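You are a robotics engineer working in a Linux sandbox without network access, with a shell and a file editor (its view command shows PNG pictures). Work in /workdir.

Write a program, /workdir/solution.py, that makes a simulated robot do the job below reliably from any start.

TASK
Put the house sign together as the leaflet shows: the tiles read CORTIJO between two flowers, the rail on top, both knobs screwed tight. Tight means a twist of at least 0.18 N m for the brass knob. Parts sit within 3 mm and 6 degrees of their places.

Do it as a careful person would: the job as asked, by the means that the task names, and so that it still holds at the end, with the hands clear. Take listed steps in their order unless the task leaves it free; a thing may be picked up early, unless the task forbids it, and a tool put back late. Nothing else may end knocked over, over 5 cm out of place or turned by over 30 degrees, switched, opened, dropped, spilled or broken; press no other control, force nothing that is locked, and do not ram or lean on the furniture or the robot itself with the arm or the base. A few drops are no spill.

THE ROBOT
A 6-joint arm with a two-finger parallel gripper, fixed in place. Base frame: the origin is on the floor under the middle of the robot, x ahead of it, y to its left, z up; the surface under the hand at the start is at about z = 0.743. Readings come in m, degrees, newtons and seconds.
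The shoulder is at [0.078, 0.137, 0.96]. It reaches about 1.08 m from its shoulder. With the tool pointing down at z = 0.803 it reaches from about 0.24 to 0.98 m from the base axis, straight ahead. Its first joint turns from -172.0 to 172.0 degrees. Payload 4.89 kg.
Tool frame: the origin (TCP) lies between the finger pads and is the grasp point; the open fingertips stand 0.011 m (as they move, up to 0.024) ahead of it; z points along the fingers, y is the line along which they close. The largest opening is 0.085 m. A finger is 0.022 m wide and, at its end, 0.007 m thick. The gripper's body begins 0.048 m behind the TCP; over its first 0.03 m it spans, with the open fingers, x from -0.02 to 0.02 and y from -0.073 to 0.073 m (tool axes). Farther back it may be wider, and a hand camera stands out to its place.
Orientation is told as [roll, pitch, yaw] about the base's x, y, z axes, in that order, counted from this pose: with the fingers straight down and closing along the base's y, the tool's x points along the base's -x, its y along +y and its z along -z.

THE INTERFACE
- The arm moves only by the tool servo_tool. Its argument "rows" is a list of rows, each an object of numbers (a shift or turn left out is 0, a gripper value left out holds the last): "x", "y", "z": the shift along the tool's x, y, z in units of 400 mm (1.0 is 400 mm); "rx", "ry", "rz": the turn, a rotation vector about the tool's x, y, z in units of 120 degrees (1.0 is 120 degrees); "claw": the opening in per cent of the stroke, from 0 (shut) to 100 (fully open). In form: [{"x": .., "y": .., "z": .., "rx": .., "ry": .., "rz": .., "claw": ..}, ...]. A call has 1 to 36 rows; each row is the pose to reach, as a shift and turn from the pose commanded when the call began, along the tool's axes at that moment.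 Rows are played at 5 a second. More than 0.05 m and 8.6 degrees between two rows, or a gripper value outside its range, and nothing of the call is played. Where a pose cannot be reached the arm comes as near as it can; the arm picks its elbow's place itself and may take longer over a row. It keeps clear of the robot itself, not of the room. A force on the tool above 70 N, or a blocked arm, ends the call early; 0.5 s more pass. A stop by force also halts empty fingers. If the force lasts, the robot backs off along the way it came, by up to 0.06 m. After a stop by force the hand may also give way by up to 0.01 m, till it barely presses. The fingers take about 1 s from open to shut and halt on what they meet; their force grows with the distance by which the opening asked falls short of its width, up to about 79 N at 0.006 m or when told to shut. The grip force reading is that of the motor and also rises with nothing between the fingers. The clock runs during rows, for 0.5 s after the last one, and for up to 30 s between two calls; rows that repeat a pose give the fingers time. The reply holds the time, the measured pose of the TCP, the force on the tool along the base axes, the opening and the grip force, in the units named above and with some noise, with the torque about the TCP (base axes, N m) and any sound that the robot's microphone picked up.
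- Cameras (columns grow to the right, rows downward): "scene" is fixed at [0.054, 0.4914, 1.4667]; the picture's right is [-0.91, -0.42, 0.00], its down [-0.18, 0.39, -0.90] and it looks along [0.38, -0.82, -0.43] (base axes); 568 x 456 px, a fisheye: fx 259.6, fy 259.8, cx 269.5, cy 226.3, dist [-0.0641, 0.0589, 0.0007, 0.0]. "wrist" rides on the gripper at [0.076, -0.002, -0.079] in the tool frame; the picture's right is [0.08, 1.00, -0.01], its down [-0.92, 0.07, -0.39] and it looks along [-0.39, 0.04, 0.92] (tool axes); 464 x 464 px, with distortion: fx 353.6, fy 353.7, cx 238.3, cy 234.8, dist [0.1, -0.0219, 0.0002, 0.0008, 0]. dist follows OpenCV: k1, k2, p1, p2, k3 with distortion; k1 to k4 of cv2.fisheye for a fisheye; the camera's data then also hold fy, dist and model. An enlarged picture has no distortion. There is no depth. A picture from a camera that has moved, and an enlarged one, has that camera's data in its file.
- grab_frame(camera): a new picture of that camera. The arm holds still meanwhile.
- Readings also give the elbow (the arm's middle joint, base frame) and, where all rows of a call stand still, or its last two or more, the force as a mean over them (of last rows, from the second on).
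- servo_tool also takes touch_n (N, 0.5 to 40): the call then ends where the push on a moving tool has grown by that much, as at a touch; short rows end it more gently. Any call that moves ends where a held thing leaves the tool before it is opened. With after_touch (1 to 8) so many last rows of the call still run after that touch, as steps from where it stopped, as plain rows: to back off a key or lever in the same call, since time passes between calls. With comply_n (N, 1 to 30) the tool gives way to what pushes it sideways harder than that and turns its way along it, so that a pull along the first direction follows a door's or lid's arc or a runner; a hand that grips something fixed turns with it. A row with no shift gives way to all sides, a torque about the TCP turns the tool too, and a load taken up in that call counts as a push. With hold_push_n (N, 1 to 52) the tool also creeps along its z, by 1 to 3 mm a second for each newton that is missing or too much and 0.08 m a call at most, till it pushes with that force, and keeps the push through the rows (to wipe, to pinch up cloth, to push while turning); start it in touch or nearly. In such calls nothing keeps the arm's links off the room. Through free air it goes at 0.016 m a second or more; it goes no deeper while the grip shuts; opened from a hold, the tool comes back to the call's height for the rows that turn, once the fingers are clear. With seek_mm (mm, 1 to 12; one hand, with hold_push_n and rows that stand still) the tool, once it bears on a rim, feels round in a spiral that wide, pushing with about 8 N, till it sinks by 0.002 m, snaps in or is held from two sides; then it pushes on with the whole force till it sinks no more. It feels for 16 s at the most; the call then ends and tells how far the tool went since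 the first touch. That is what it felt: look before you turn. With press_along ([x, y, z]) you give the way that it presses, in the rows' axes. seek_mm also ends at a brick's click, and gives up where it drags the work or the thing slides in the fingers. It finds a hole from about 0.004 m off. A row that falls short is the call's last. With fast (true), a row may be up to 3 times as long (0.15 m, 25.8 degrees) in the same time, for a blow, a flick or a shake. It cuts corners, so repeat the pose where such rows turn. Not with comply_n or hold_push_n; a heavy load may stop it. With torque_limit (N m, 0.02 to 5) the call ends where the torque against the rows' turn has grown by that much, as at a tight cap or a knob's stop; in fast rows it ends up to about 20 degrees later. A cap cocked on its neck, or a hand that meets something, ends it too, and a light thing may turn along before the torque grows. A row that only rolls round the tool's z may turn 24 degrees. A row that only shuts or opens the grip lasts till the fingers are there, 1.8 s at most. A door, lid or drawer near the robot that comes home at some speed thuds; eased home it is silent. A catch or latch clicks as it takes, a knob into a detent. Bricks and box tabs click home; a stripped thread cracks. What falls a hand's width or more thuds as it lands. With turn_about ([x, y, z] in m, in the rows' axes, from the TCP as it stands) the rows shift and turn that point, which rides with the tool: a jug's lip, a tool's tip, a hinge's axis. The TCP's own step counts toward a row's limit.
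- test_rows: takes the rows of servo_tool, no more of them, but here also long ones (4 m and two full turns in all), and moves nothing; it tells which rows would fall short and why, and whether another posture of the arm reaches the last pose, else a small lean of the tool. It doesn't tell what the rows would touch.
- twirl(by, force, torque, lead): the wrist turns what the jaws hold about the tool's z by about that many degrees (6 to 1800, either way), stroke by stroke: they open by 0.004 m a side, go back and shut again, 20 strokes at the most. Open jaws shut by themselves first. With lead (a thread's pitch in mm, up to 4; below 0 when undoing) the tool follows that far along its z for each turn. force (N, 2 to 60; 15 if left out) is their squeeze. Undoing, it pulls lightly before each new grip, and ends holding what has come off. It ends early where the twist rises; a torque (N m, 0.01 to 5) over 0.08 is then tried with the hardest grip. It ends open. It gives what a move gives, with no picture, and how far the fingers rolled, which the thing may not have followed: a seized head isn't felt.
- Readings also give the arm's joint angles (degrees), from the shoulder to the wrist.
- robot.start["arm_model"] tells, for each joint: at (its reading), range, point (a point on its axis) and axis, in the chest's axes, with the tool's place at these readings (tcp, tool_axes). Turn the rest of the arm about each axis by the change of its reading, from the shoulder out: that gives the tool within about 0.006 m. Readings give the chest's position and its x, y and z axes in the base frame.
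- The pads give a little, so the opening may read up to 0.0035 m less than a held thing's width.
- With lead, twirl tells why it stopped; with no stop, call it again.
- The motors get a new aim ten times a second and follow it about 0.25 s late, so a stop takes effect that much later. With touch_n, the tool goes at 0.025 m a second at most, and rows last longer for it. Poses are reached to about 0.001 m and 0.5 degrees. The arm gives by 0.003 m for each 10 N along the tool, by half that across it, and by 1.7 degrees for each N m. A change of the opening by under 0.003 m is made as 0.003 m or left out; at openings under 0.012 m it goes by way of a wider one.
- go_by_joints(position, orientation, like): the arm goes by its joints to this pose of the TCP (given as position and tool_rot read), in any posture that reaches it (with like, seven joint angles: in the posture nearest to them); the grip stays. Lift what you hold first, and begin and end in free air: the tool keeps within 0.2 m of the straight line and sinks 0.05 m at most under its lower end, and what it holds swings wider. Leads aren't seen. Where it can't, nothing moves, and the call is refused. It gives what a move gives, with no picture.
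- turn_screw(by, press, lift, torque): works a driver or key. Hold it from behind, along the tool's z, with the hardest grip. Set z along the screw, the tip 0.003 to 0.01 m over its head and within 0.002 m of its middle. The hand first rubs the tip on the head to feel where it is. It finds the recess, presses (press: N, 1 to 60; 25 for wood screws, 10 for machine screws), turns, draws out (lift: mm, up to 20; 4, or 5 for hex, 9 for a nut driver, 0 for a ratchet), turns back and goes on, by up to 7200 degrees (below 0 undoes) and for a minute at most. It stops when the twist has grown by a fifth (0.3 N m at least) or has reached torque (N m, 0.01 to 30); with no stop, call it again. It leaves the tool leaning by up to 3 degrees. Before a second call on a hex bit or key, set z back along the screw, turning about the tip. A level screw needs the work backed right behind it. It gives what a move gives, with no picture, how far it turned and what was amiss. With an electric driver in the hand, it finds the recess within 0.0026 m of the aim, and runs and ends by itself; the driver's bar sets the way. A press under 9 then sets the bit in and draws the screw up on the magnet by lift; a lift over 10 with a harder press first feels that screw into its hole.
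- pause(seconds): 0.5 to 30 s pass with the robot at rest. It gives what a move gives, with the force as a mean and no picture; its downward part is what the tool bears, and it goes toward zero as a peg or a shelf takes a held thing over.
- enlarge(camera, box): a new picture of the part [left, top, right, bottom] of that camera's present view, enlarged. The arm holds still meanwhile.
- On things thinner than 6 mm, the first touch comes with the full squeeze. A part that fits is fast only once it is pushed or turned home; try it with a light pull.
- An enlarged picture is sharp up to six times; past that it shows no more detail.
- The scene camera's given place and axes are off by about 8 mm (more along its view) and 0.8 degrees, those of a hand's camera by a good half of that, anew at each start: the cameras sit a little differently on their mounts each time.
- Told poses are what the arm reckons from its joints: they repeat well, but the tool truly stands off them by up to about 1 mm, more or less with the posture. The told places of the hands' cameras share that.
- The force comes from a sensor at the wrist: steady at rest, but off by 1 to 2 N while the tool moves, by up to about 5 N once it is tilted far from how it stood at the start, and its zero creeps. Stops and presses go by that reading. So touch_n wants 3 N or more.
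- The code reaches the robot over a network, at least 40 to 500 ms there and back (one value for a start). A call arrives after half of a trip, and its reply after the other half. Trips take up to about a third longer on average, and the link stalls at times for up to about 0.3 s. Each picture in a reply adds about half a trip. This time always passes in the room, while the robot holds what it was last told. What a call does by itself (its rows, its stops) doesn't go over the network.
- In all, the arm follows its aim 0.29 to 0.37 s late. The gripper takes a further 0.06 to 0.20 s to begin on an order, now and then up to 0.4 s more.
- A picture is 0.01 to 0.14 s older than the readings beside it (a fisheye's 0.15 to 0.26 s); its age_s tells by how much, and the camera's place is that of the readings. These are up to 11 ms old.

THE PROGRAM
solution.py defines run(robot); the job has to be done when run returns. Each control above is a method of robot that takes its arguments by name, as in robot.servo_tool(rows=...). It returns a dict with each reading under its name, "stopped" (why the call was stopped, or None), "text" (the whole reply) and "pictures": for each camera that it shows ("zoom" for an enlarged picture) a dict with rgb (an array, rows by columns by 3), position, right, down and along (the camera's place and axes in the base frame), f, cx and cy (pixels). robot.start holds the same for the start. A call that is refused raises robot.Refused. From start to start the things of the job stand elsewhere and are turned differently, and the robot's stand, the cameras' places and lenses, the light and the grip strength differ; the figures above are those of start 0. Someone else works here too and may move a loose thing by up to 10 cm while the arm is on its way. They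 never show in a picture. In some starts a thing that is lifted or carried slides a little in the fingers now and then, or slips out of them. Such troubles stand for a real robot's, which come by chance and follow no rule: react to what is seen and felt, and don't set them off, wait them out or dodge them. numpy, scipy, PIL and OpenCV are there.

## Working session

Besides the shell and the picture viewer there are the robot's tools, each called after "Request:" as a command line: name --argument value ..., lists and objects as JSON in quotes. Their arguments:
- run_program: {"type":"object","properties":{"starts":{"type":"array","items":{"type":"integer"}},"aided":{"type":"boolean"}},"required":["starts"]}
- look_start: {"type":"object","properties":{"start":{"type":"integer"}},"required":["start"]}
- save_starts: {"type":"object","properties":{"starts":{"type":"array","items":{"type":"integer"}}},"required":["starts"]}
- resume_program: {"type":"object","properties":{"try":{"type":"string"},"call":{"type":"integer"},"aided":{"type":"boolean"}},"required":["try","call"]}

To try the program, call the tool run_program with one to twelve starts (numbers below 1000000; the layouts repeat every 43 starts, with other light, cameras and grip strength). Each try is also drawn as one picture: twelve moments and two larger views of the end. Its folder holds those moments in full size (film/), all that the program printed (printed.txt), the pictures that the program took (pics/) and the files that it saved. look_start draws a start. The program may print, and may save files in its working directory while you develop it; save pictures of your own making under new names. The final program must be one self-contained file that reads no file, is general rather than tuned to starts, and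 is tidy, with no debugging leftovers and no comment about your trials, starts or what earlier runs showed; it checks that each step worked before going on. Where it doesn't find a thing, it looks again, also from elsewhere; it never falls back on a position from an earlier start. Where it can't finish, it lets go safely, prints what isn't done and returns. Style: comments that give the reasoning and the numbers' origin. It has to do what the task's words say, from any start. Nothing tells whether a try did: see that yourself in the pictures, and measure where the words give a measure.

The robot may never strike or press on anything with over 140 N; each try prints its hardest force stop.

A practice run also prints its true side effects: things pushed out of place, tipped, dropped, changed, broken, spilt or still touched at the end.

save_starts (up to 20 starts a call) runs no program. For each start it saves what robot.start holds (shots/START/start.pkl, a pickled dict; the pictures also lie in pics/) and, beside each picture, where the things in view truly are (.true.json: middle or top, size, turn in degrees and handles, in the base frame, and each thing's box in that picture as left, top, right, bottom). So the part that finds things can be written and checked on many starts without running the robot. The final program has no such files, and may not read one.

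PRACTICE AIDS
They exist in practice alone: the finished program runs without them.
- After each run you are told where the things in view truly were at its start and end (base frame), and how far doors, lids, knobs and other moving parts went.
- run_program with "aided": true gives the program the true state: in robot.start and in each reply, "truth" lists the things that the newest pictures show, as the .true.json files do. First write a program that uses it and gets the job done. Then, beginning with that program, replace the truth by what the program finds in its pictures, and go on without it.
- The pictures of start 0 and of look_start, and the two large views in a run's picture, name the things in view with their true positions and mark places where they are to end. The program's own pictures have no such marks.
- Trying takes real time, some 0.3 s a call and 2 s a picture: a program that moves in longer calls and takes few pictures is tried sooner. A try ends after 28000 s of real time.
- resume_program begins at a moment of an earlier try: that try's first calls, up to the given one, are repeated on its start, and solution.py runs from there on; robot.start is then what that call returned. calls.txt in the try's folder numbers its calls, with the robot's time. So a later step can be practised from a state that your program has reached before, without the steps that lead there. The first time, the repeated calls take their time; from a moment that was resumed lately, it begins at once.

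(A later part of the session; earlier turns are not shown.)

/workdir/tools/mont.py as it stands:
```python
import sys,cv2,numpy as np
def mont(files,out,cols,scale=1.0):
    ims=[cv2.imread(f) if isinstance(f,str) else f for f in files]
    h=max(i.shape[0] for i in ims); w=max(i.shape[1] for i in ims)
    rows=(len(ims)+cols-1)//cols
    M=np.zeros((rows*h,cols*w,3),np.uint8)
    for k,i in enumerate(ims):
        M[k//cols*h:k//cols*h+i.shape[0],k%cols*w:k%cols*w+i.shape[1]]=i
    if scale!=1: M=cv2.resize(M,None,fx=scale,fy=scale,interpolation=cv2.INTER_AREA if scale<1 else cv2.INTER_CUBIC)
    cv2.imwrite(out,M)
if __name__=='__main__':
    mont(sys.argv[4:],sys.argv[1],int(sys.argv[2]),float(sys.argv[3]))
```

View /workdir/pics/m1.png

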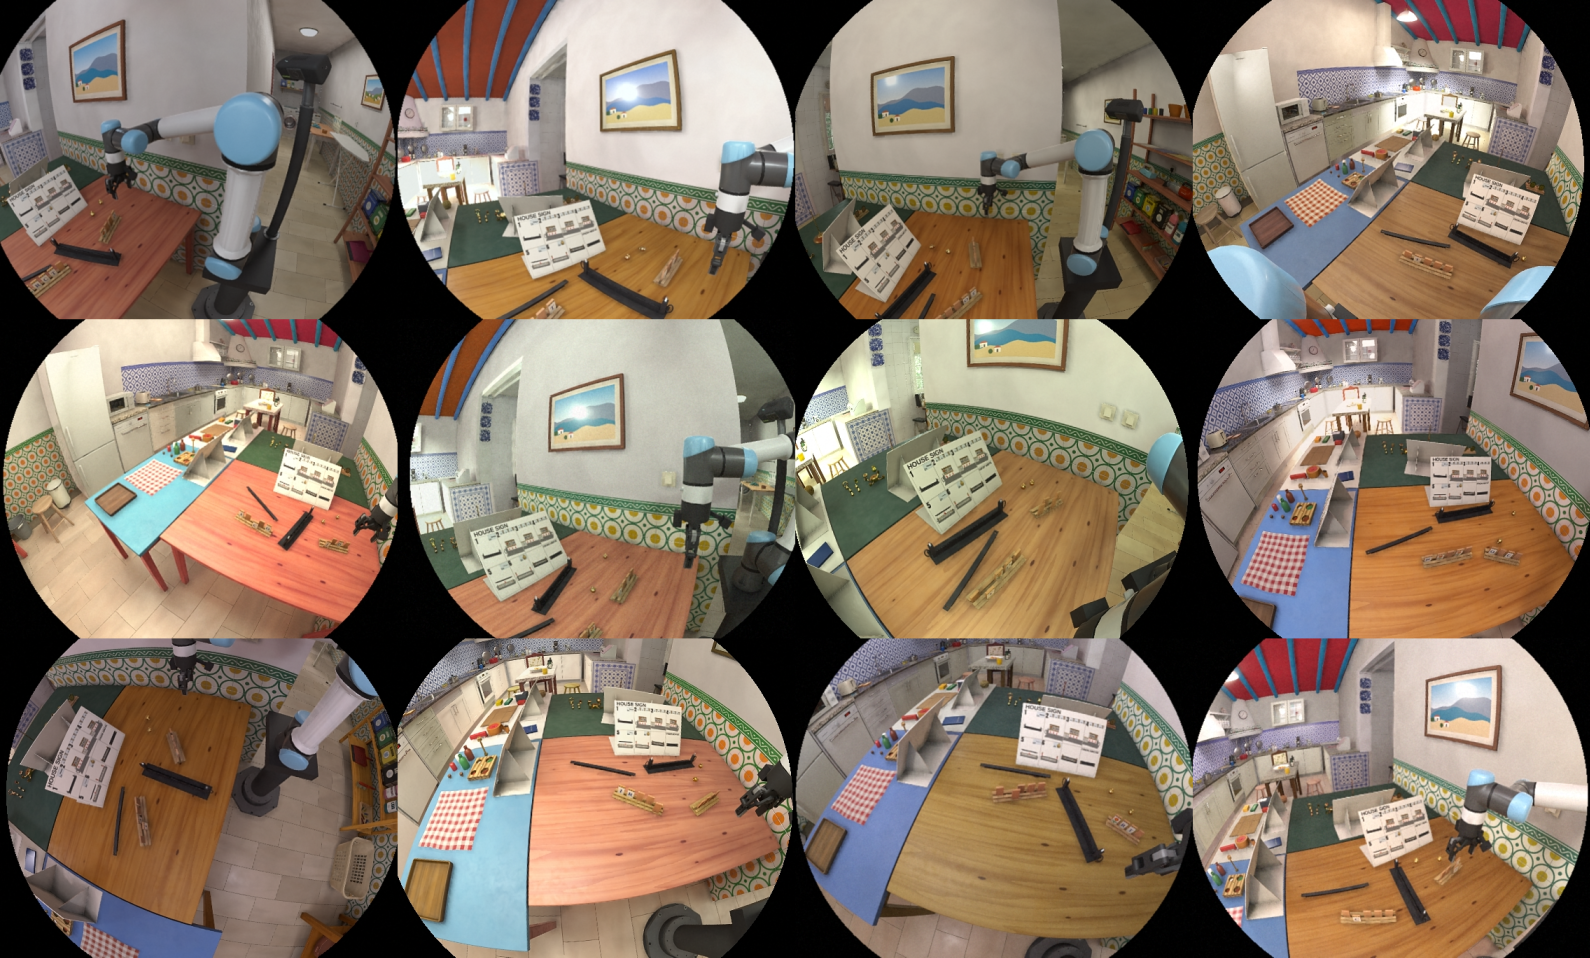

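View /workdir/pics/m2.png

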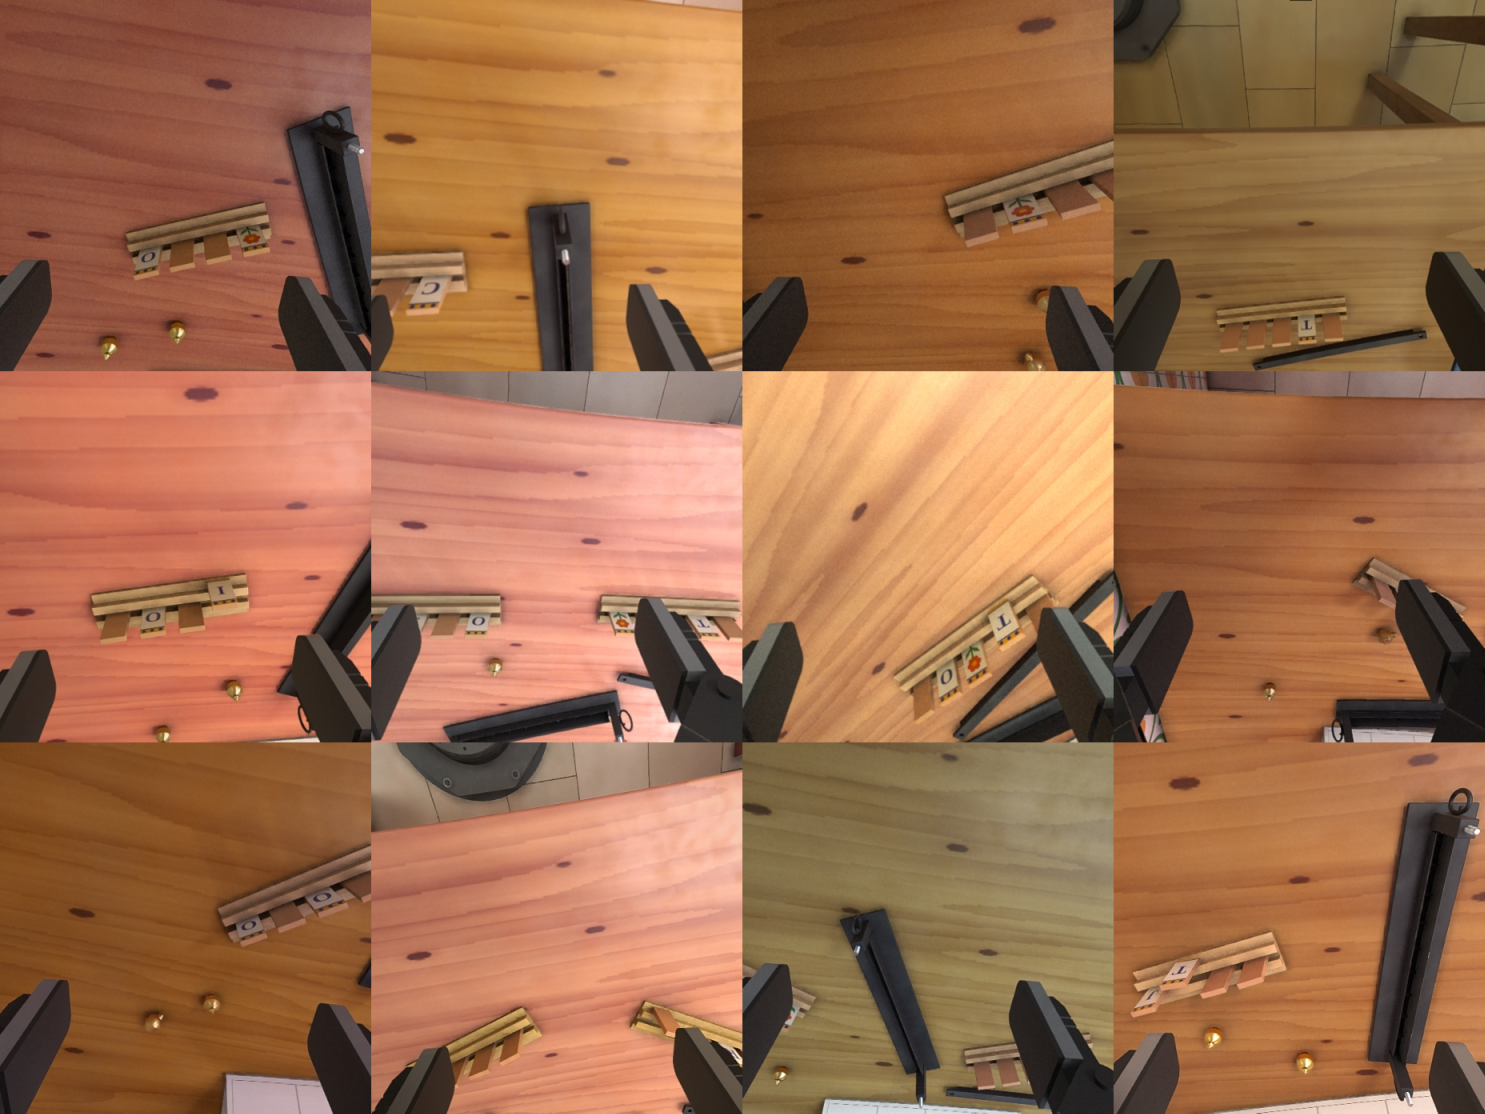

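```bash
cd /workdir; cat > solution.py <<'E'
import numpy as np, pickle
def run(robot):
    r=robot.enlarge(camera='scene',box=[300,80,420,180])
    print(r['text'])
    p=r['pictures']['zoom']; print({k:(v if k!='rgb' else v.shape) for k,v in p.items()})
    r=robot.enlarge(camera='scene',box=[305,85,365,135])
    r=robot.enlarge(camera='scene',box=[355,85,415,135])
    r=robot.enlarge(camera='scene',box=[305,120,365,170])
    r=robot.enlarge(camera='scene',box=[355,120,415,170])
    r=robot.enlarge(camera='wrist',box=[60,320,220,440])
    print(r['text'])
    p=r['pictures']['zoom']; print({k:(v if k!='rgb' else v.shape) for k,v in p.items()})
    r=robot.enlarge(camera='wrist',box=[0,0,464,464])
    p=r['pictures']['zoom']; print({k:(v if k!='rgb' else v.shape) for k,v in p.items()})
    r=robot.servo_tool(rows=[{'z':-0.05}])
    print(r['text'], r.keys(), r['pictures'].keys())
    r=robot.grab_frame(camera='wrist')
    print(r['text'], r.keys(), r['pictures'].keys())
    print(r.get('truth'))
    r=robot.test_rows(rows=[{'x':-2}])
    print(r)
E
```

```text
(no output)
```

Request:
run_program --starts '[9]' --aided true

```text
start 9: the program ran to its end; ended at 5 s after 10 calls; force stops 0; side effects: none; picture: runs/004_start9/film.png
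truly, at the start (base frame, m): iron sign frame middle [0.886, 0.199, 0.777], turned 105.0 degrees; flower tile middle [0.631, 0.104, 0.769], turned 110.0 degrees; letter c tile middle [0.592, 0.369, 0.769], turned 69.0 degrees; letter o tile middle [0.61, 0.147, 0.769], turned 117.0 degrees; letter r tile middle [0.66, 0.471, 0.769], turned -116.0 degrees; letter t tile middle [0.672, 0.018, 0.769], turned 117.0 degrees; letter i tile middle [0.677, 0.508, 0.769], turned -116.0 degrees; letter j tile middle [0.652, 0.061, 0.769], turned 116.0 degrees; letter o tile middle [0.627, 0.396, 0.769], turned 66.0 degrees; flower tile middle [0.644, 0.433, 0.769], turned 66.0 degrees; top rail middle [0.836, 0.575, 0.742], turned -105.0 degrees; brass knob middle [0.788, 0.079, 0.747], turned 72.0 degrees; brass knob middle [0.906, -0.012, 0.751], turned -48.0 degrees; short tile holder middle [0.641, 0.082, 0.744], turned -64.0 degrees; long tile holder middle [0.644, 0.433, 0.743], turned -114.0 degrees
truly, at the end (base frame, m): iron sign frame middle [0.886, 0.199, 0.777], turned 105.0 degrees; flower tile middle [0.631, 0.104, 0.769], turned 110.0 degrees; letter c tile middle [0.592, 0.369, 0.769], turned 69.0 degrees; letter o tile middle [0.61, 0.147, 0.769], turned 117.0 degrees; letter r tile middle [0.66, 0.471, 0.769], turned -116.0 degrees; letter t tile middle [0.672, 0.018, 0.769], turned 117.0 degrees; letter i tile middle [0.677, 0.508, 0.769], turned -116.0 degrees; letter j tile middle [0.652, 0.061, 0.769], turned 116.0 degrees; letter o tile middle [0.627, 0.396, 0.769], turned 66.0 degrees; flower tile middle [0.644, 0.433, 0.769], turned 66.0 degrees; top rail middle [0.836, 0.575, 0.742], turned -105.0 degrees; brass knob middle [0.788, 0.079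, 0.747], turned 72.0 degrees; brass knob middle [0.906, -0.012, 0.751], turned -48.0 degrees; short tile holder middle [0.641, 0.082, 0.744], turned -64.0 degrees; long tile holder middle [0.644, 0.433, 0.743], turned -114.0 degrees
oint 3 at its end (1 is at the shoulder); short by 0.31 m and 0.0 degrees; no clear posture reaches the last pose from here)', 'would fall short': 'row 1 (row 1: joint 3 at its end (1 is at the shoulder); short by 0.31 m and 0.0 degrees; no clear posture reaches the last pose from here)', 'truth': [{'name': 'iron sign frame', 'centre': [0.886, 0.199, 0.777], 'size': [0.357, 0.065, 0.083], 'yaw': 105.0, 'tilt': 0, 'foot_top_z': [0.736, 0.819]}, {'name': 'flower tile', 'centre': [0.631, 0.104, 0.769], 'size': [0.029, 0.007, 0.056], 'yaw': 110.0, 'tilt': 0, 'foot_top_z': [0.742, 0.797]}, {'name': 'letter c tile', 'centre': [0.592, 0.369, 0.769], 'size': [0.029, 0.007, 0.056], 'yaw': 69.0, 'tilt': 0, 'foot_top_z': [0.741, 0.797]}, {'name': 'letter o tile', 'centre': [0.61, 0.147, 0.769], 'size': [0.029, 0.007, 0.056], 'yaw': 117.0, 'tilt': 0, 'foot_top_z': [0.742, 0.797]}, {'name': 'letter r tile', 'centre': [0.66, 0.471, 0.769], 'size': [0.028, 0.007, 0.056], 'yaw': -116.0, 'tilt': 0, 'foot_top_z': [0.741, 0.797]}, {'name': 'letter t tile', 'centre': [0.672, 0.018, 0.769], 'size': [0.028, 0.007, 0.056], 'yaw': 117.0, 'tilt': 0, 'foot_top_z': [0.742, 0.797]}, {'name': 'letter i tile', 'centre': [0.677, 0.508, 0.769], 'size': [0.028, 0.007, 0.056], 'yaw': -116.0, 'tilt': 0, 'foot_top_z': [0.741, 0.797]}, {'name': 'letter j tile', 'centre': [0.652, 0.061, 0.769], 'size': [0.028, 0.007, 0.056], 'yaw': 116.0, 'tilt': 0, 'foot_top_z': [0.742, 0.797]}, {'name': 'letter o tile', 'centre': [0.627, 0.396, 0.769], 'size': [0.029, 0.007, 0.056], 'yaw': 66.0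, 'tilt': 0, 'foot_top_z': [0.741, 0.797]}, {'name': 'flower tile', 'centre': [0.644, 0.433, 0.769], 'size': [0.029, 0.007, 0.056], 'yaw': 66.0, 'tilt': 0, 'foot_top_z': [0.741, 0.797]}, {'name': 'top rail', 'centre': [0.836, 0.575, 0.742], 'size': [0.319, 0.017, 0.012], 'yaw': -105.0, 'tilt': 0, 'foot_top_z': [0.736, 0.748]}, {'name': 'brass knob', 'centre': [0.788, 0.079, 0.747], 'size': [0.023, 0.023, 0.031], 'yaw': 72.0, 'tilt': 90, 'foot_top_z': [0.736, 0.759]}, {'name': 'brass knob', 'centre': [0.906, -0.012, 0.751], 'size': [0.023, 0.023, 0.031], 'yaw': -48.0, 'tilt': 0, 'foot_top_z': [0.736, 0.766]}, {'name': 'short tile holder', 'centre': [0.641, 0.082, 0.744], 'size': [0.205, 0.06, 0.015], 'yaw': -64.0, 'tilt': 0, 'foot_top_z': [0.736, 0.751]}, {'name': 'long tile holder', 'centre': [0.644, 0.433, 0.743], 'size': [0.217, 0.052, 0.015], 'yaw': -114.0, 'tilt': 0, 'foot_top_z': [0.736, 0.751]}], 'pictures': {}}
```

```bash
cd /workdir; ls -R runs/004_start9 | head -60; cut -c1-700 runs/004_start9/printed.txt; cat runs/004_start9/calls.txt
```

```text
runs/004_start9:
calls.txt
film
film.png
pics
printed.txt
solution.py

runs/004_start9/film:
00_0s.png
01_0s.png
02_0s.png
03_5s.png
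04_5s.png
05_5s.png
06_5s.png
07_5s.png
08_5s.png
09_5s.png
10_5s.png
11_5s.png

runs/004_start9/pics:
000_scene.json
000_scene.png
000_wrist.json
000_wrist.png
001_zoom.json
001_zoom.png
002_zoom.json
002_zoom.png
003_zoom.json
003_zoom.png
004_zoom.json
004_zoom.png
005_zoom.json
005_zoom.png
006_zoom.json
006_zoom.png
007_zoom.json
007_zoom.png
009_wrist.json
009_wrist.png
3.41 times; it has an f, cx and cy of its own
{'position': array([0.2262, 0.6501, 1.2909]), 'right': array([ 0.0072, -1.    ,  0.    ]), 'down': array([-0.8055, -0.0058, -0.5926]), 'along': array([ 0.5926,  0.0043, -0.8055]), 'f': 839.6, 'cx': -97.1, 'cy': 718.8, 'age_s': 0.221, 'rgb': (568, 568, 3)}
2.95 times; it has an f, cx and cy of its own
{'position': array([0.3177, 0.2175, 1.0999]), 'right': array([0.038 , 0.9974, 0.0603]), 'down': array([ 0.9311, -0.0573,  0.3604]), 'along': array([ 0.3629,  0.0424, -0.9308]), 'f': 1053.7, 'cx': 538.8, 'cy': -175.4, 'age_s': 0.038, 'rgb': (464, 464, 3)}
{'position': array([0.3177, 0.2175, 1.0999]), 'right': array([0.038 , 0.9974, 0.0603]), 'down': array([ 0.9311, -0.0573,  0.3604]), 'along': array([ 0.3629,  0.0424, -0.9308]), 'f': 365.3, 'cx': 244.9, 'cy': 238.8, 'age_s': 0.044, 'rgb': (464, 464, 3)}
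clock: 4.3
position: [0.4024, 0.2192, 1.0431]
tool_rot: [0.0, 0.0, 0.0]
contact_force: [-0.6, -0.4, 0.0]
torque: [0.05, -0.08, 0.0]
gripper_width: 0.0853
grip_force: 0.0
joint angles: [13.4, -13.3, 0.0, 116.4, 103.1, 90.0, 13.4]
elbow: [-0.0368, -0.016, 1.374]
joints allow a turn about the tool's z of: [160.0, -180.0]
chest position: [0.0002, 0.0, 0.9601]
chest axes: [[1.0, 0.0, 0.0], [0.0, 1.0, 0.0], [0.0, 0.0, 1.0]] dict_keys(['stopped', 'text', 'clock', 'position', 'tool_rot', 'contact_force', 'torque', 'gripper_width', 'grip_force', 'joint angles', 'elbow', "joints allow a turn about the tool's z of", 'chest position', 'chest axes', 'truth', 'pictures']) dict_keys([])
taken dict_keys(['stopped', 'text', 'taken', 'truth', 'pictures']) dict_keys(['wrist'])
[{'name': 'iron sign frame', 'centre': [0.886, 0.199, 0.777], 'size': [0.357, 0.065, 0.083], 'yaw': 105.0, 'tilt': 0, 'foot_top_z': [0.736, 0.819]}, {'name': 'flower tile', 'centre': [0.631, 0.104, 0.769], 'size': [0.029, 0.007, 0.056], 'yaw': 110.0, 'tilt': 0, 'foot_top_z': [0.742, 0.797]}, {'name': 'letter c tile', 'centre': [0.592, 0.369, 0.769], 'size': [0.029, 0.007, 0.056], 'yaw': 69.0, 'tilt': 0, 'foot_top_z': [0.741, 0.797]}, {'name': 'letter o tile', 'centre': [0.61, 0.147, 0.769], 'size': [0.029, 0.007, 0.056], 'yaw': 117.0, 'tilt': 0, 'foot_top_z': [0.742, 0.797]}, {'name': 'letter r tile', 'centre': [0.66, 0.471, 0.769], 'size': [0.028, 0.007, 0.056], 'yaw': -116.0, 'tilt': 0, 'f
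{'stopped': None, 'text': 'would fall short: row 1 (row 1: joint 3 at its end (1 is at the shoulder); short by 0.31 m and 0.0 degrees; no clear posture reaches the last pose from here)', 'would fall short': 'row 1 (row 1: joint 3 at its end (1 is at the shoulder); short by 0.31 m and 0.0 degrees; no clear posture reaches the last pose from here)', 'truth': [{'name': 'iron sign frame', 'centre': [0.886, 0.199, 0.777], 'size': [0.357, 0.065, 0.083], 'yaw': 105.0, 'tilt': 0, 'foot_top_z': [0.736, 0.819]}, {'name': 'flower tile', 'centre': [0.631, 0.104, 0.769], 'size': [0.029, 0.007, 0.056], 'yaw': 110.0, 'tilt': 0, 'foot_top_z': [0.742, 0.797]}, {'name': 'letter c tile', 'centre': [0.592, 0.36
1 0.2 s enlarge
2 0.7 s enlarge
3 1.1 s enlarge
4 1.6 s enlarge
5 2.1 s enlarge
6 2.5 s enlarge
7 3.0 s enlarge
8 4.3 s servo_tool
9 4.6 s grab_frame
10 5.1 s test_rows
```

```bash
cd /workdir; python3 tools/mont.py pics/m1.png 2 1 runs/004_start9/pics/00{2,3,4,5}_zoom.png
```

```text
(no output)
```

View /workdir/pics/m1.png

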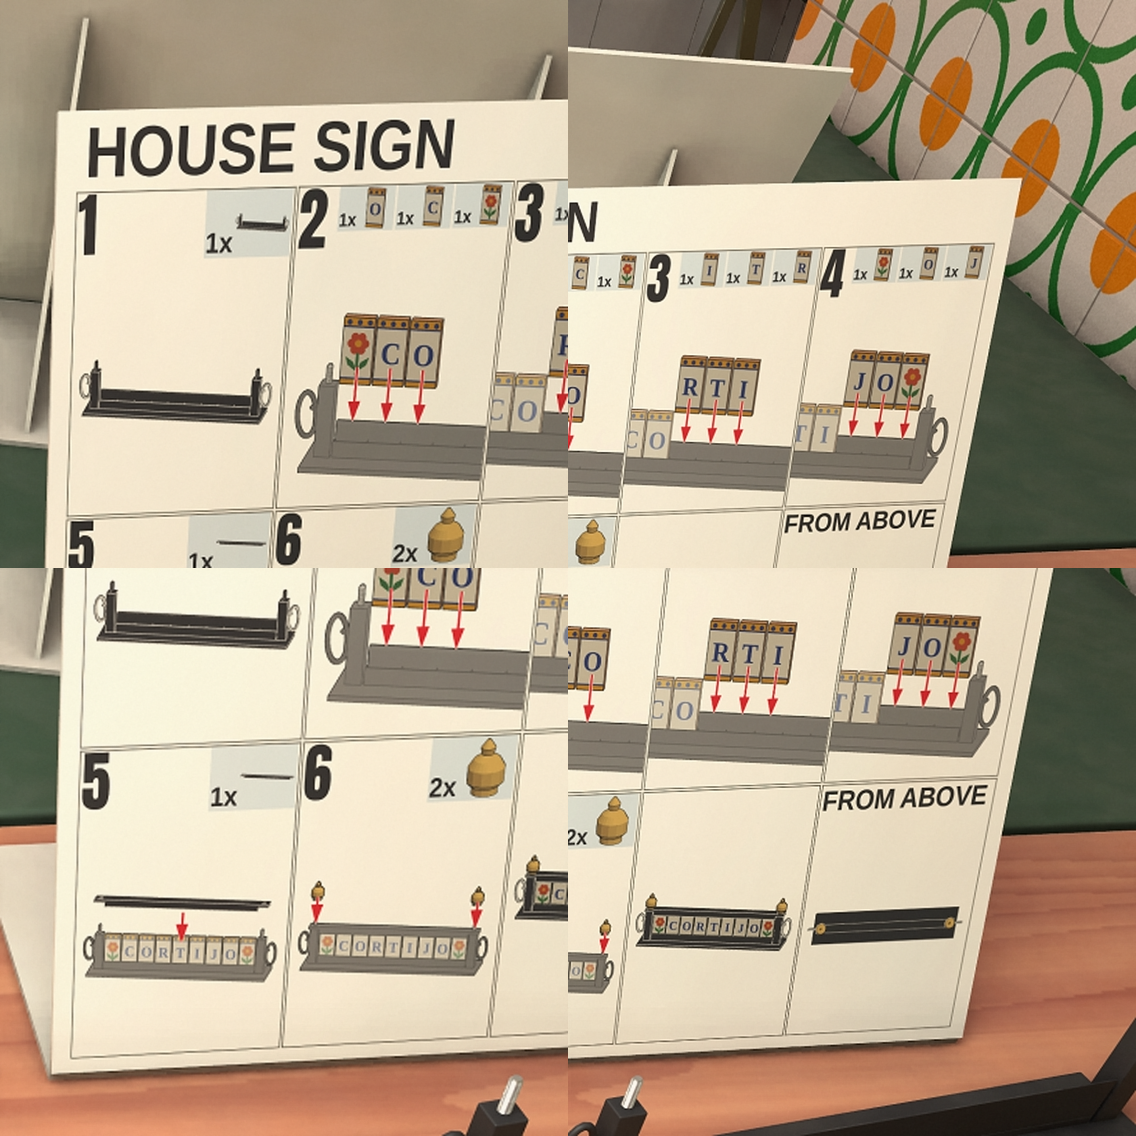

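View /workdir/runs/004_start9/film.png

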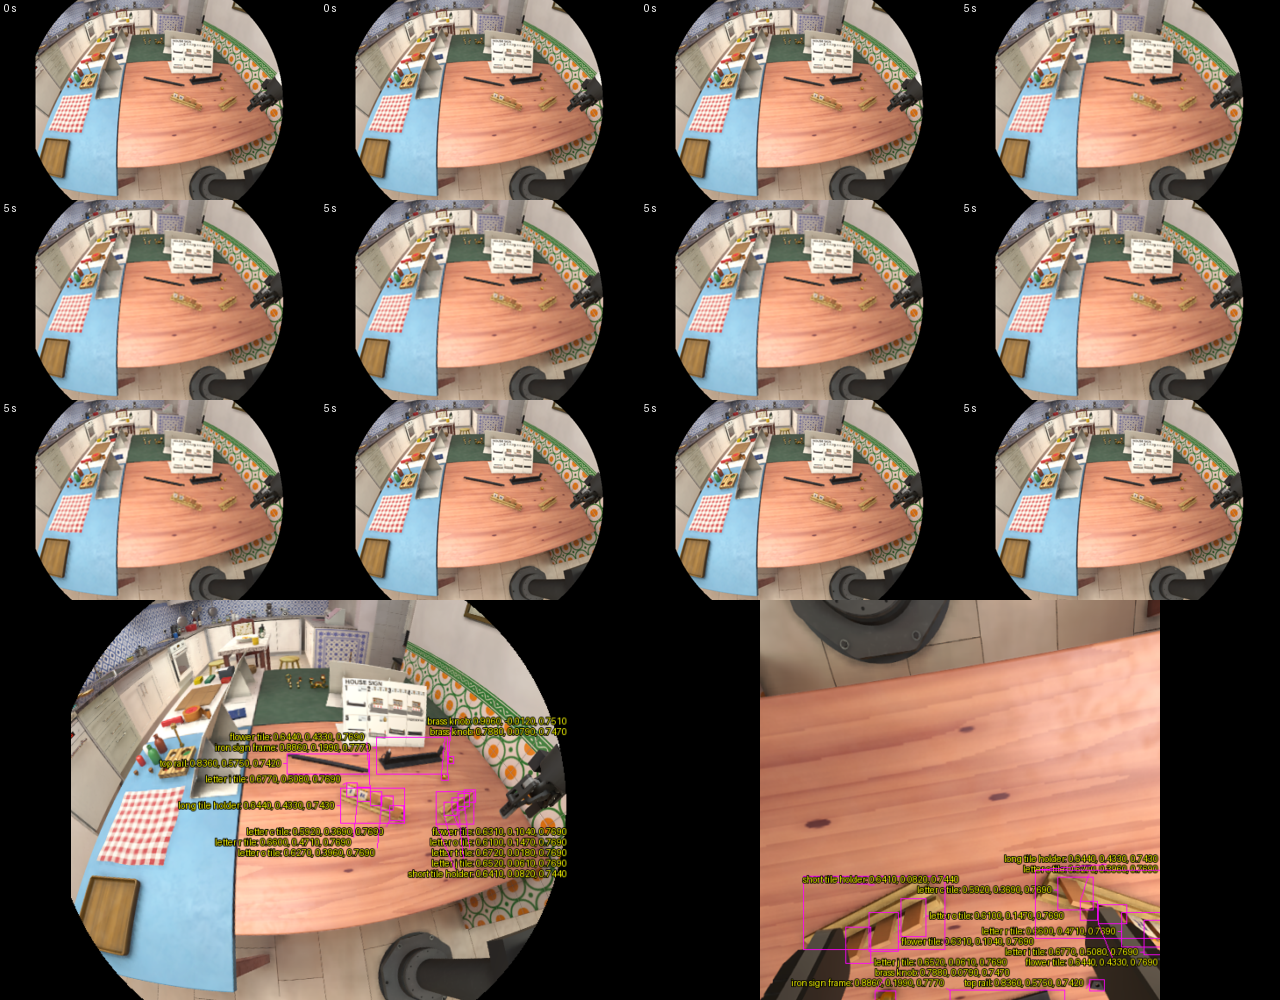

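```bash
cd /workdir; cat > tools/xlib.py <<'E'
import numpy as np, pickle, cv2
from scipy.spatial.transform import Rotation as Rot
R0=np.diag([-1.,1.,-1.])
def rpy2R(r): return Rot.from_euler('xyz',r,degrees=True).as_matrix()@R0
def R2rpy(R): return Rot.from_matrix(R@R0).as_euler('xyz',degrees=True)
def down(yaw,pitch=0.): return rpy2R([0,-pitch,yaw])
def unit(a): return np.array([np.cos(np.radians(a)),np.sin(np.radians(a)),0.])
def wrap(a): return (a+180)%360-180
class Arm:
    def __init__(s,robot):
        s.robot=robot; s.note(robot.start); s.cp=s.p.copy(); s.cR=s.R.copy(); s.shots=[]
        w=robot.start['pictures'].get('wrist') or robot.grab_frame(camera='wrist')['pictures']['wrist']
        s.w=w
        s.camp=s.R.T@(w['position']-s.p); s.camR=s.R.T@np.array([w['right'],w['down'],w['along']]).T
    def note(s,r):
        s.last=r
        s.p=np.array(r['position']); s.R=rpy2R(r['tool_rot']); s.q=np.array(r['joint angles']); s.F=np.array(r['contact_force'])
        return r
    def show(s,tag=''):
        r=s.last
        print(tag,r['clock'],r['position'],r['tool_rot'],'F',r['contact_force'],'T',r['torque'],'w',r['gripper_width'],r['grip_force'],r['stopped'],{k:v for k,v in r.items() if k not in ('clock','position','tool_rot','contact_force','torque','gripper_width','grip_force','stopped','text','joint angles','elbow','chest position','chest axes','truth','pictures','arm_model') and not k.startswith('joints allow')})
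    def rows(s,p,R,step=0.04,turn=8.,claw=None,spin=None):
        d=s.cR.T@(np.array(p)-s.cp); rv=Rot.from_matrix(s.cR.T@R).as_rotvec(degrees=True)
        n=int(max(1,np.ceil(np.linalg.norm(d)/step),np.ceil(np.linalg.norm(rv)/turn)))
        out=[]
        for k in range(1,n+1):
            a=d*k/n/0.4; b=rv*k/n/120
            row=dict(x=a[0],y=a[1],z=a[2],rx=b[0],ry=b[1],rz=b[2])
            if claw is not None: row['claw']=claw
            out.append({k:float(v) for k,v in row.items()})
        return out
    def go(s,p,R=None,step=0.04,turn=8.,claw=None,hold=0,**kw):
        if R is None: R=s.cR
        while True:
            rows=s.rows(p,R,step,turn,claw)
            part=rows[:36-hold]
            r=s.note(s.robot.servo_tool(rows=part+[part[-1]]*hold,**kw))
            l=part[-1]
            s.cp=s.cp+s.cR@np.array([l['x'],l['y'],l['z']])*0.4
            s.cR=s.cR@Rot.from_rotvec(np.array([l['rx'],l['ry'],l['rz']])*120,degrees=True).as_matrix()
            if r['stopped'] or np.linalg.norm(s.cp-s.p)>0.01:
                s.show('STOP'); s.cp=s.p.copy(); s.cR=s.R.copy(); return r
            if len(rows)==len(part): return r
    def turn_to(s,p,yaw,pitch=0):
        y0=R2rpy(s.cR)[2]; az=np.degrees(np.arctan2(p[1],p[0]-0.06))-8
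        y0=s.q[0]+wrap(y0-s.q[0]); y1=az+wrap(yaw-az)
        if abs(y1-y0)>150: s.go((s.cp+p)/2,down((y0+y1)/2))
        return s.go(p,down(yaw,pitch),hold=1)
    def grip(s,w,n=1):
        return s.note(s.robot.servo_tool(rows=[{'claw':float(w/0.085*100)}]*n))
    def zoom(s,box,tag='',camera='wrist'):
        r=s.robot.enlarge(camera=camera,box=[int(b) for b in box]); p=r['pictures']['zoom']; p['tag']=tag; p['truth']=r.get('truth'); p['tcp']=s.p; p['R']=s.R; s.shots.append(p); return p
    def zoom_at(s,P,half,tag=''):
        c=s.camR.T@(s.R.T@(np.array(P)-s.p)-s.camp); u=s.w['f']*c[:2]/c[2]+[s.w['cx'],s.w['cy']]; h=min(232,max(20,s.w['f']*half/c[2]))
        u=np.clip(u,h,464-h)
        return s.zoom([u[0]-h,u[1]-h,u[0]+h,u[1]+h],tag)
    def aim(s,P,yaw,pitch,dist,up=0.15):
        R=down(yaw,pitch); d=s.camR@np.array([0,-up,1.]); d/=np.linalg.norm(d)
        p=np.array(P)-R@(s.camp+d*dist)
        return s.turn_to(p,yaw,pitch)
    def save(s): pickle.dump(s.shots,open('shots.pkl','wb'))
def T(robot,name,r=None):
    return [t for t in (r or robot.start)['truth'] if name in t['name']]
E
cat tools/xlib.py - > solution.py <<'E'
def run(robot):
    a=Arm(robot)
    f=T(robot,'frame')[0]; c=np.array(f['centre']); u=unit(f['yaw']); z0=f['foot_top_z'][0]
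    e=c-u*0.15; e[2]=z0+0.04
    a.aim(e,f['yaw']+90,35,0.3); a.show(); a.zoom_at(e,0.075,'side+90')
    a.aim(e,f['yaw'],0,0.32); a.show()
    a.aim(e,f['yaw']-90,35,0.3); a.show(); a.zoom_at(e,0.075,'side-90')
    a.aim(e,f['yaw']-90,-15,0.27); a.show(); a.zoom_at(e,0.06,'top')
    e=c+u*0.17; e[2]=z0+0.04
    a.aim(e,f['yaw'],25,0.3); a.show(); a.zoom_at(e,0.06,'along')
    r=T(robot,'rail')[0]; c=np.array(r['centre']); u=unit(r['yaw'])
    e=c+u*0.16
    a.aim(e,0,-15,0.3); a.show(); a.zoom_at(e,0.035,'rail top')
    a.aim(e,r['yaw']+180-20,35,0.35); a.show(); a.zoom_at(e,0.035,'rail end')
    for k in T(robot,'knob'):
        a.aim(k['centre'],0,25,0.3); a.show(); a.zoom_at(k['centre'],0.03,'knob')
    a.save()
E
```

```text
(no output)
```

Request:
run_program --starts '[1]' --aided true

```text
start 1: the program ran to its end; ended at 32 s after 17 calls; force stops 0; side effects: none; picture: runs/005_start1/film.png
truly, at the start (base frame, m): iron sign frame middle [0.669, 0.261, 0.781], turned 3.0 degrees; flower tile middle [0.737, 0.582, 0.771], turned -73.0 degrees; letter c tile middle [0.571, 0.1, 0.771], turned -89.0 degrees; letter o tile middle [0.572, 0.053, 0.771], turned 91.0 degrees; letter r tile middle [0.572, -0.04, 0.771], turned 90.0 degrees; letter t tile middle [0.765, 0.493, 0.771], turned -73.0 degrees; letter i tile middle [0.724, 0.626, 0.771], turned 107.0 degrees; letter j tile middle [0.71, 0.671, 0.771], turned 106.0 degrees; letter o tile middle [0.572, 0.007, 0.771], turned -89.0 degrees; flower tile middle [0.751, 0.537, 0.771], turned 107.0 degrees; top rail middle [0.839, 0.543, 0.74], turned -85.0 degrees; brass knob middle [0.774, 0.07, 0.751], turned -124.0 degrees; brass knob middle [0.756, -0.031, 0.747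], turned -6.0 degrees; short tile holder middle [0.572, 0.03, 0.741], turned -90.0 degrees
truly, at the end (base frame, m): iron sign frame middle [0.669, 0.261, 0.781], turned 3.0 degrees; flower tile middle [0.737, 0.582, 0.771], turned -73.0 degrees; letter c tile middle [0.571, 0.1, 0.771], turned -89.0 degrees; letter o tile middle [0.572, 0.053, 0.771], turned 91.0 degrees; letter r tile middle [0.572, -0.04, 0.771], turned 90.0 degrees; letter t tile middle [0.765, 0.493, 0.771], turned -73.0 degrees; letter i tile middle [0.724, 0.626, 0.771], turned 107.0 degrees; letter j tile middle [0.71, 0.671, 0.771], turned 106.0 degrees; letter o tile middle [0.572, 0.007, 0.771], turned -89.0 degrees; flower tile middle [0.751, 0.537, 0.771], turned 107.0 degrees; top rail middle [0.839, 0.543, 0.74], turned -85.0 degrees; brass knob middle [0.774, 0.07, 0.751], turned -124.0 degrees; brass knob middle [0.756, -0.031, 0.747], turned -6.0 degrees; short tile holder middle [0.572, 0.03, 0.741], turned -90.0 degrees; kitchen light switch middle [0.435, -0.305, 1.174], turned to 10.0 degrees (shut -10.0, open 10.0)
truly, parts that move: kitchen light switch turns from -10 (shut) to 10 (open) degrees: 10 at the start, 10 to 10 on the way, 10 at the end
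 3.7 [0.5484, 0.1428, 0.9547] [0.1, -35.1, 93.1] F [-0.3, -0.8, -0.1] T [0.09, -0.03, -0.06] w 0.0851 0.1 None {}
 7.8 [0.5283, 0.2297, 1.0051] [-0.3, -0.1, 3.2] F [0.0, 0.0, 0.1] T [-0.01, -0.03, 0.0] w 0.0851 0.1 None {}
 11.3 [0.49, 0.3641, 0.9545] [0.1, -35.3, -87.0] F [-0.2, 0.9, 0.4] T [-0.07, -0.06, 0.03] w 0.0851 0.0 None {}
 14.4 [0.5018, 0.186, 0.9457] [0.3, 15.0, -86.8] F [0.2, -0.6, 0.2] T [0.06, 0.03, -0.01] w 0.0851 0.1 None {}
 18.7 [0.7618, 0.243, 0.9711] [-0.2, -24.7, 3.0] F [-1.3, -0.2, 0.4] T [0.04, -0.17, -0.04] w 0.0851 0.0 None {}
STOP 21.4 [0.8745, 0.3276, 0.9495] [0.4, 3.6, 1.0] F [0.4, 0.0, -0.3] T [0.01, 0.05, -0.02] w 0.0851 0.0 None {'out of reach, approached as far as the arm can': 'row 5 (row 5: joint 3 at its end (1 is at the shoulder); short by 0.024 m and 5.0 degrees)'}
 21.4 [0.8745, 0.3276, 0.9495] [0.4, 3.6, 1.0] F [0.4, 0.0, -0.3] T [0.01, 0.05, -0.02] w 0.0851 0.0 None {'out of reach, approached as far as the arm can': 'row 5 (row 5: joint 3 at its end (1 is at the shoulder); short by 0.024 m and 5.0 degrees)'}
 25.4 [0.8391, 0.2329, 0.955] [0.1, -35.1, 74.8] F [-0.5, -1.2, 0.2] T [0.12, -0.08, -0.05] w 0.0851 0.0 None {}
 29.1 [0.6947, 0.0472, 0.9499] [0.1, -25.1, -0.1] F [-0.7, -0.5, 0.6] T [0.07, -0.08, -0.01] w 0.0851 0.1 None {}
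 31.4 [0.6757, -0.0538, 0.9457] [0.0, -25.1, -0.1] F [-0.9, -0.3, 0.5] T [0.05, -0.11, -0.04] w 0.0851 0.1 None {}
```

```bash
cd /workdir; ls runs/005_start1; python3 tools/mont.py pics/m1.png 3 1 runs/005_start1/pics/*_zoom.png
```

```text
calls.txt
film
film.png
pics
printed.txt
shots.pkl
solution.py
```

View /workdir/pics/m1.png

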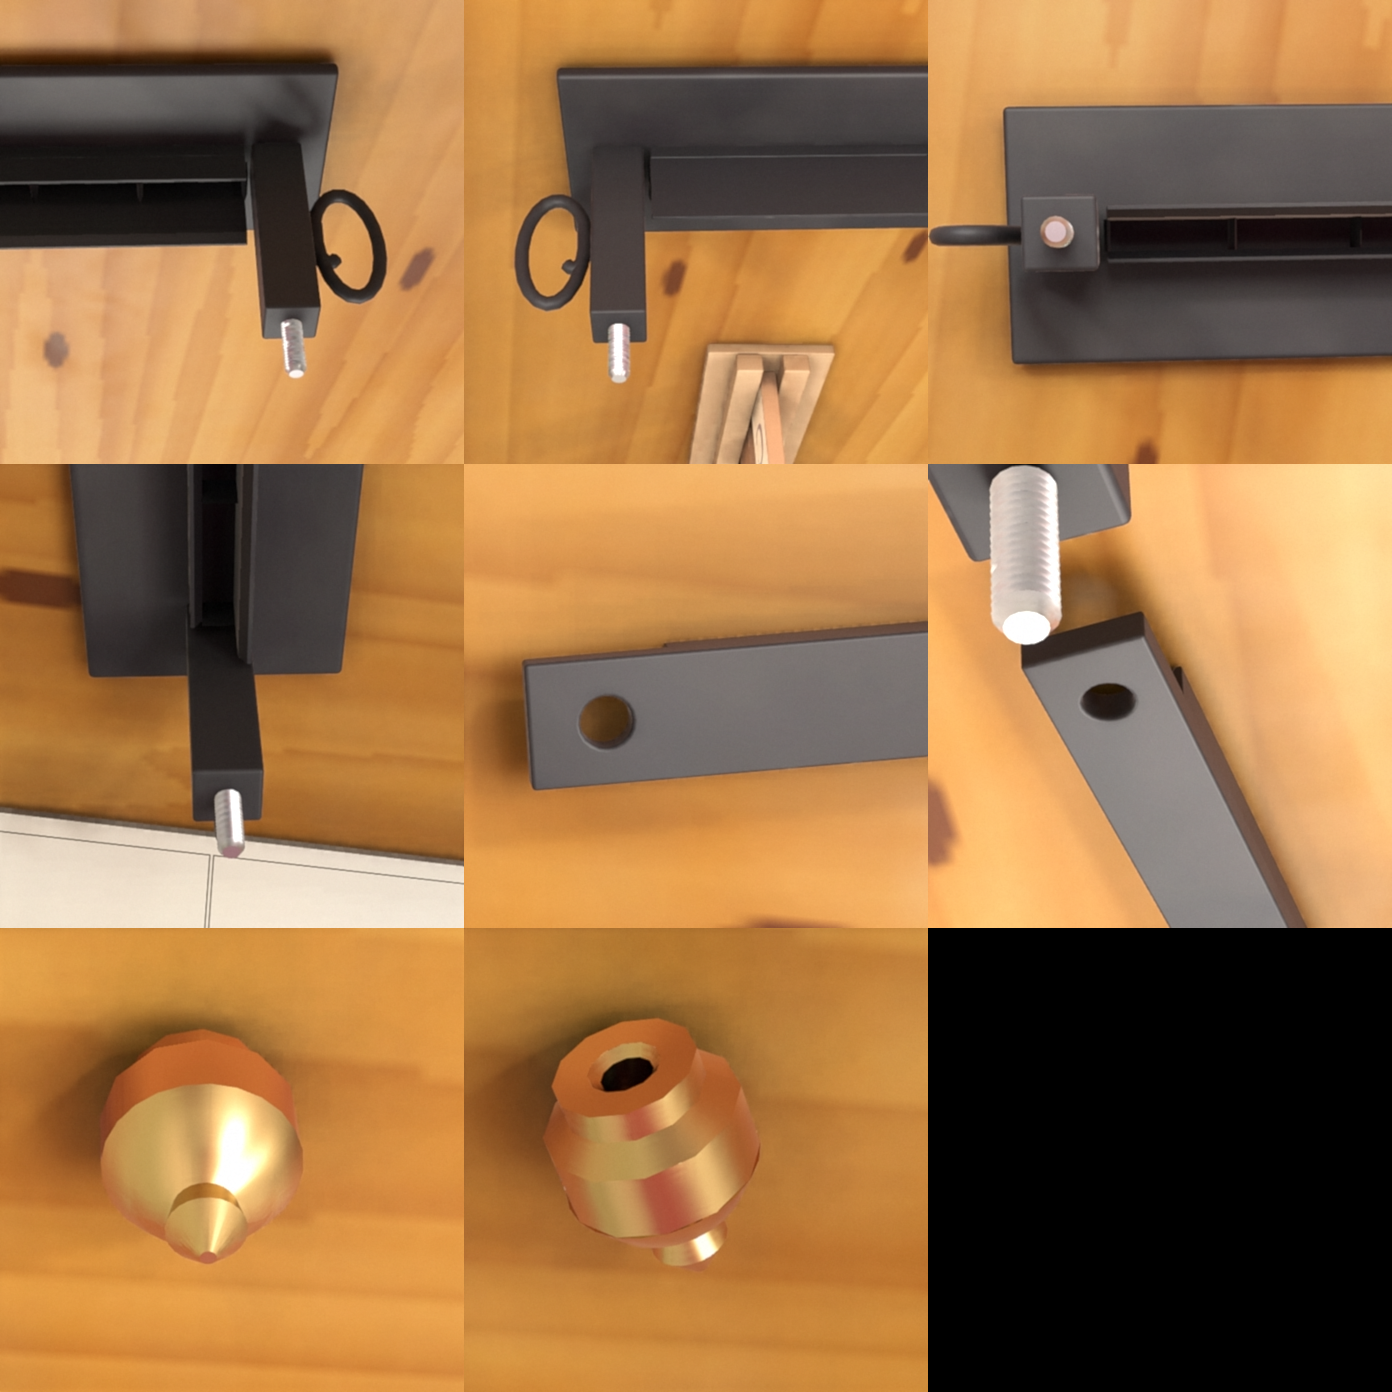

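Request:
save_starts --starts '[43,44,45,46,47,48,49,50,59,60,102,145,86,87,88,129,130,131,188,231]'

```text
shots/43: start.pkl, pics/000_scene.true.json, pics/000_wrist.true.json
shots/44: start.pkl, pics/000_scene.true.json, pics/000_wrist.true.json
shots/45: start.pkl, pics/000_scene.true.json, pics/000_wrist.true.json
shots/46: start.pkl, pics/000_scene.true.json, pics/000_wrist.true.json
shots/47: start.pkl, pics/000_scene.true.json, pics/000_wrist.true.json
shots/48: start.pkl, pics/000_scene.true.json, pics/000_wrist.true.json
shots/49: start.pkl, pics/000_scene.true.json, pics/000_wrist.true.json
shots/50: start.pkl, pics/000_scene.true.json, pics/000_wrist.true.json
shots/59: start.pkl, pics/000_scene.true.json, pics/000_wrist.true.json
shots/60: start.pkl, pics/000_scene.true.json, pics/000_wrist.true.json
shots/102: start.pkl, pics/000_scene.true.json, pics/000_wrist.true.json
shots/145: start.pkl, pics/000_scene.true.json, pics/000_wrist.true.json
shots/86: start.pkl, pics/000_scene.true.json, pics/000_wrist.true.json
shots/87: start.pkl, pics/000_scene.true.json, pics/000_wrist.true.json
shots/88: start.pkl, pics/000_scene.true.json, pics/000_wrist.true.json
shots/129: start.pkl, pics/000_scene.true.json, pics/000_wrist.true.json
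shots/130: start.pkl, pics/000_scene.true.json, pics/000_wrist.true.json
shots/131: start.pkl, pics/000_scene.true.json, pics/000_wrist.true.json
shots/188: start.pkl, pics/000_scene.true.json, pics/000_wrist.true.json
shots/231: start.pkl, pics/000_scene.true.json, pics/000_wrist.true.json
```

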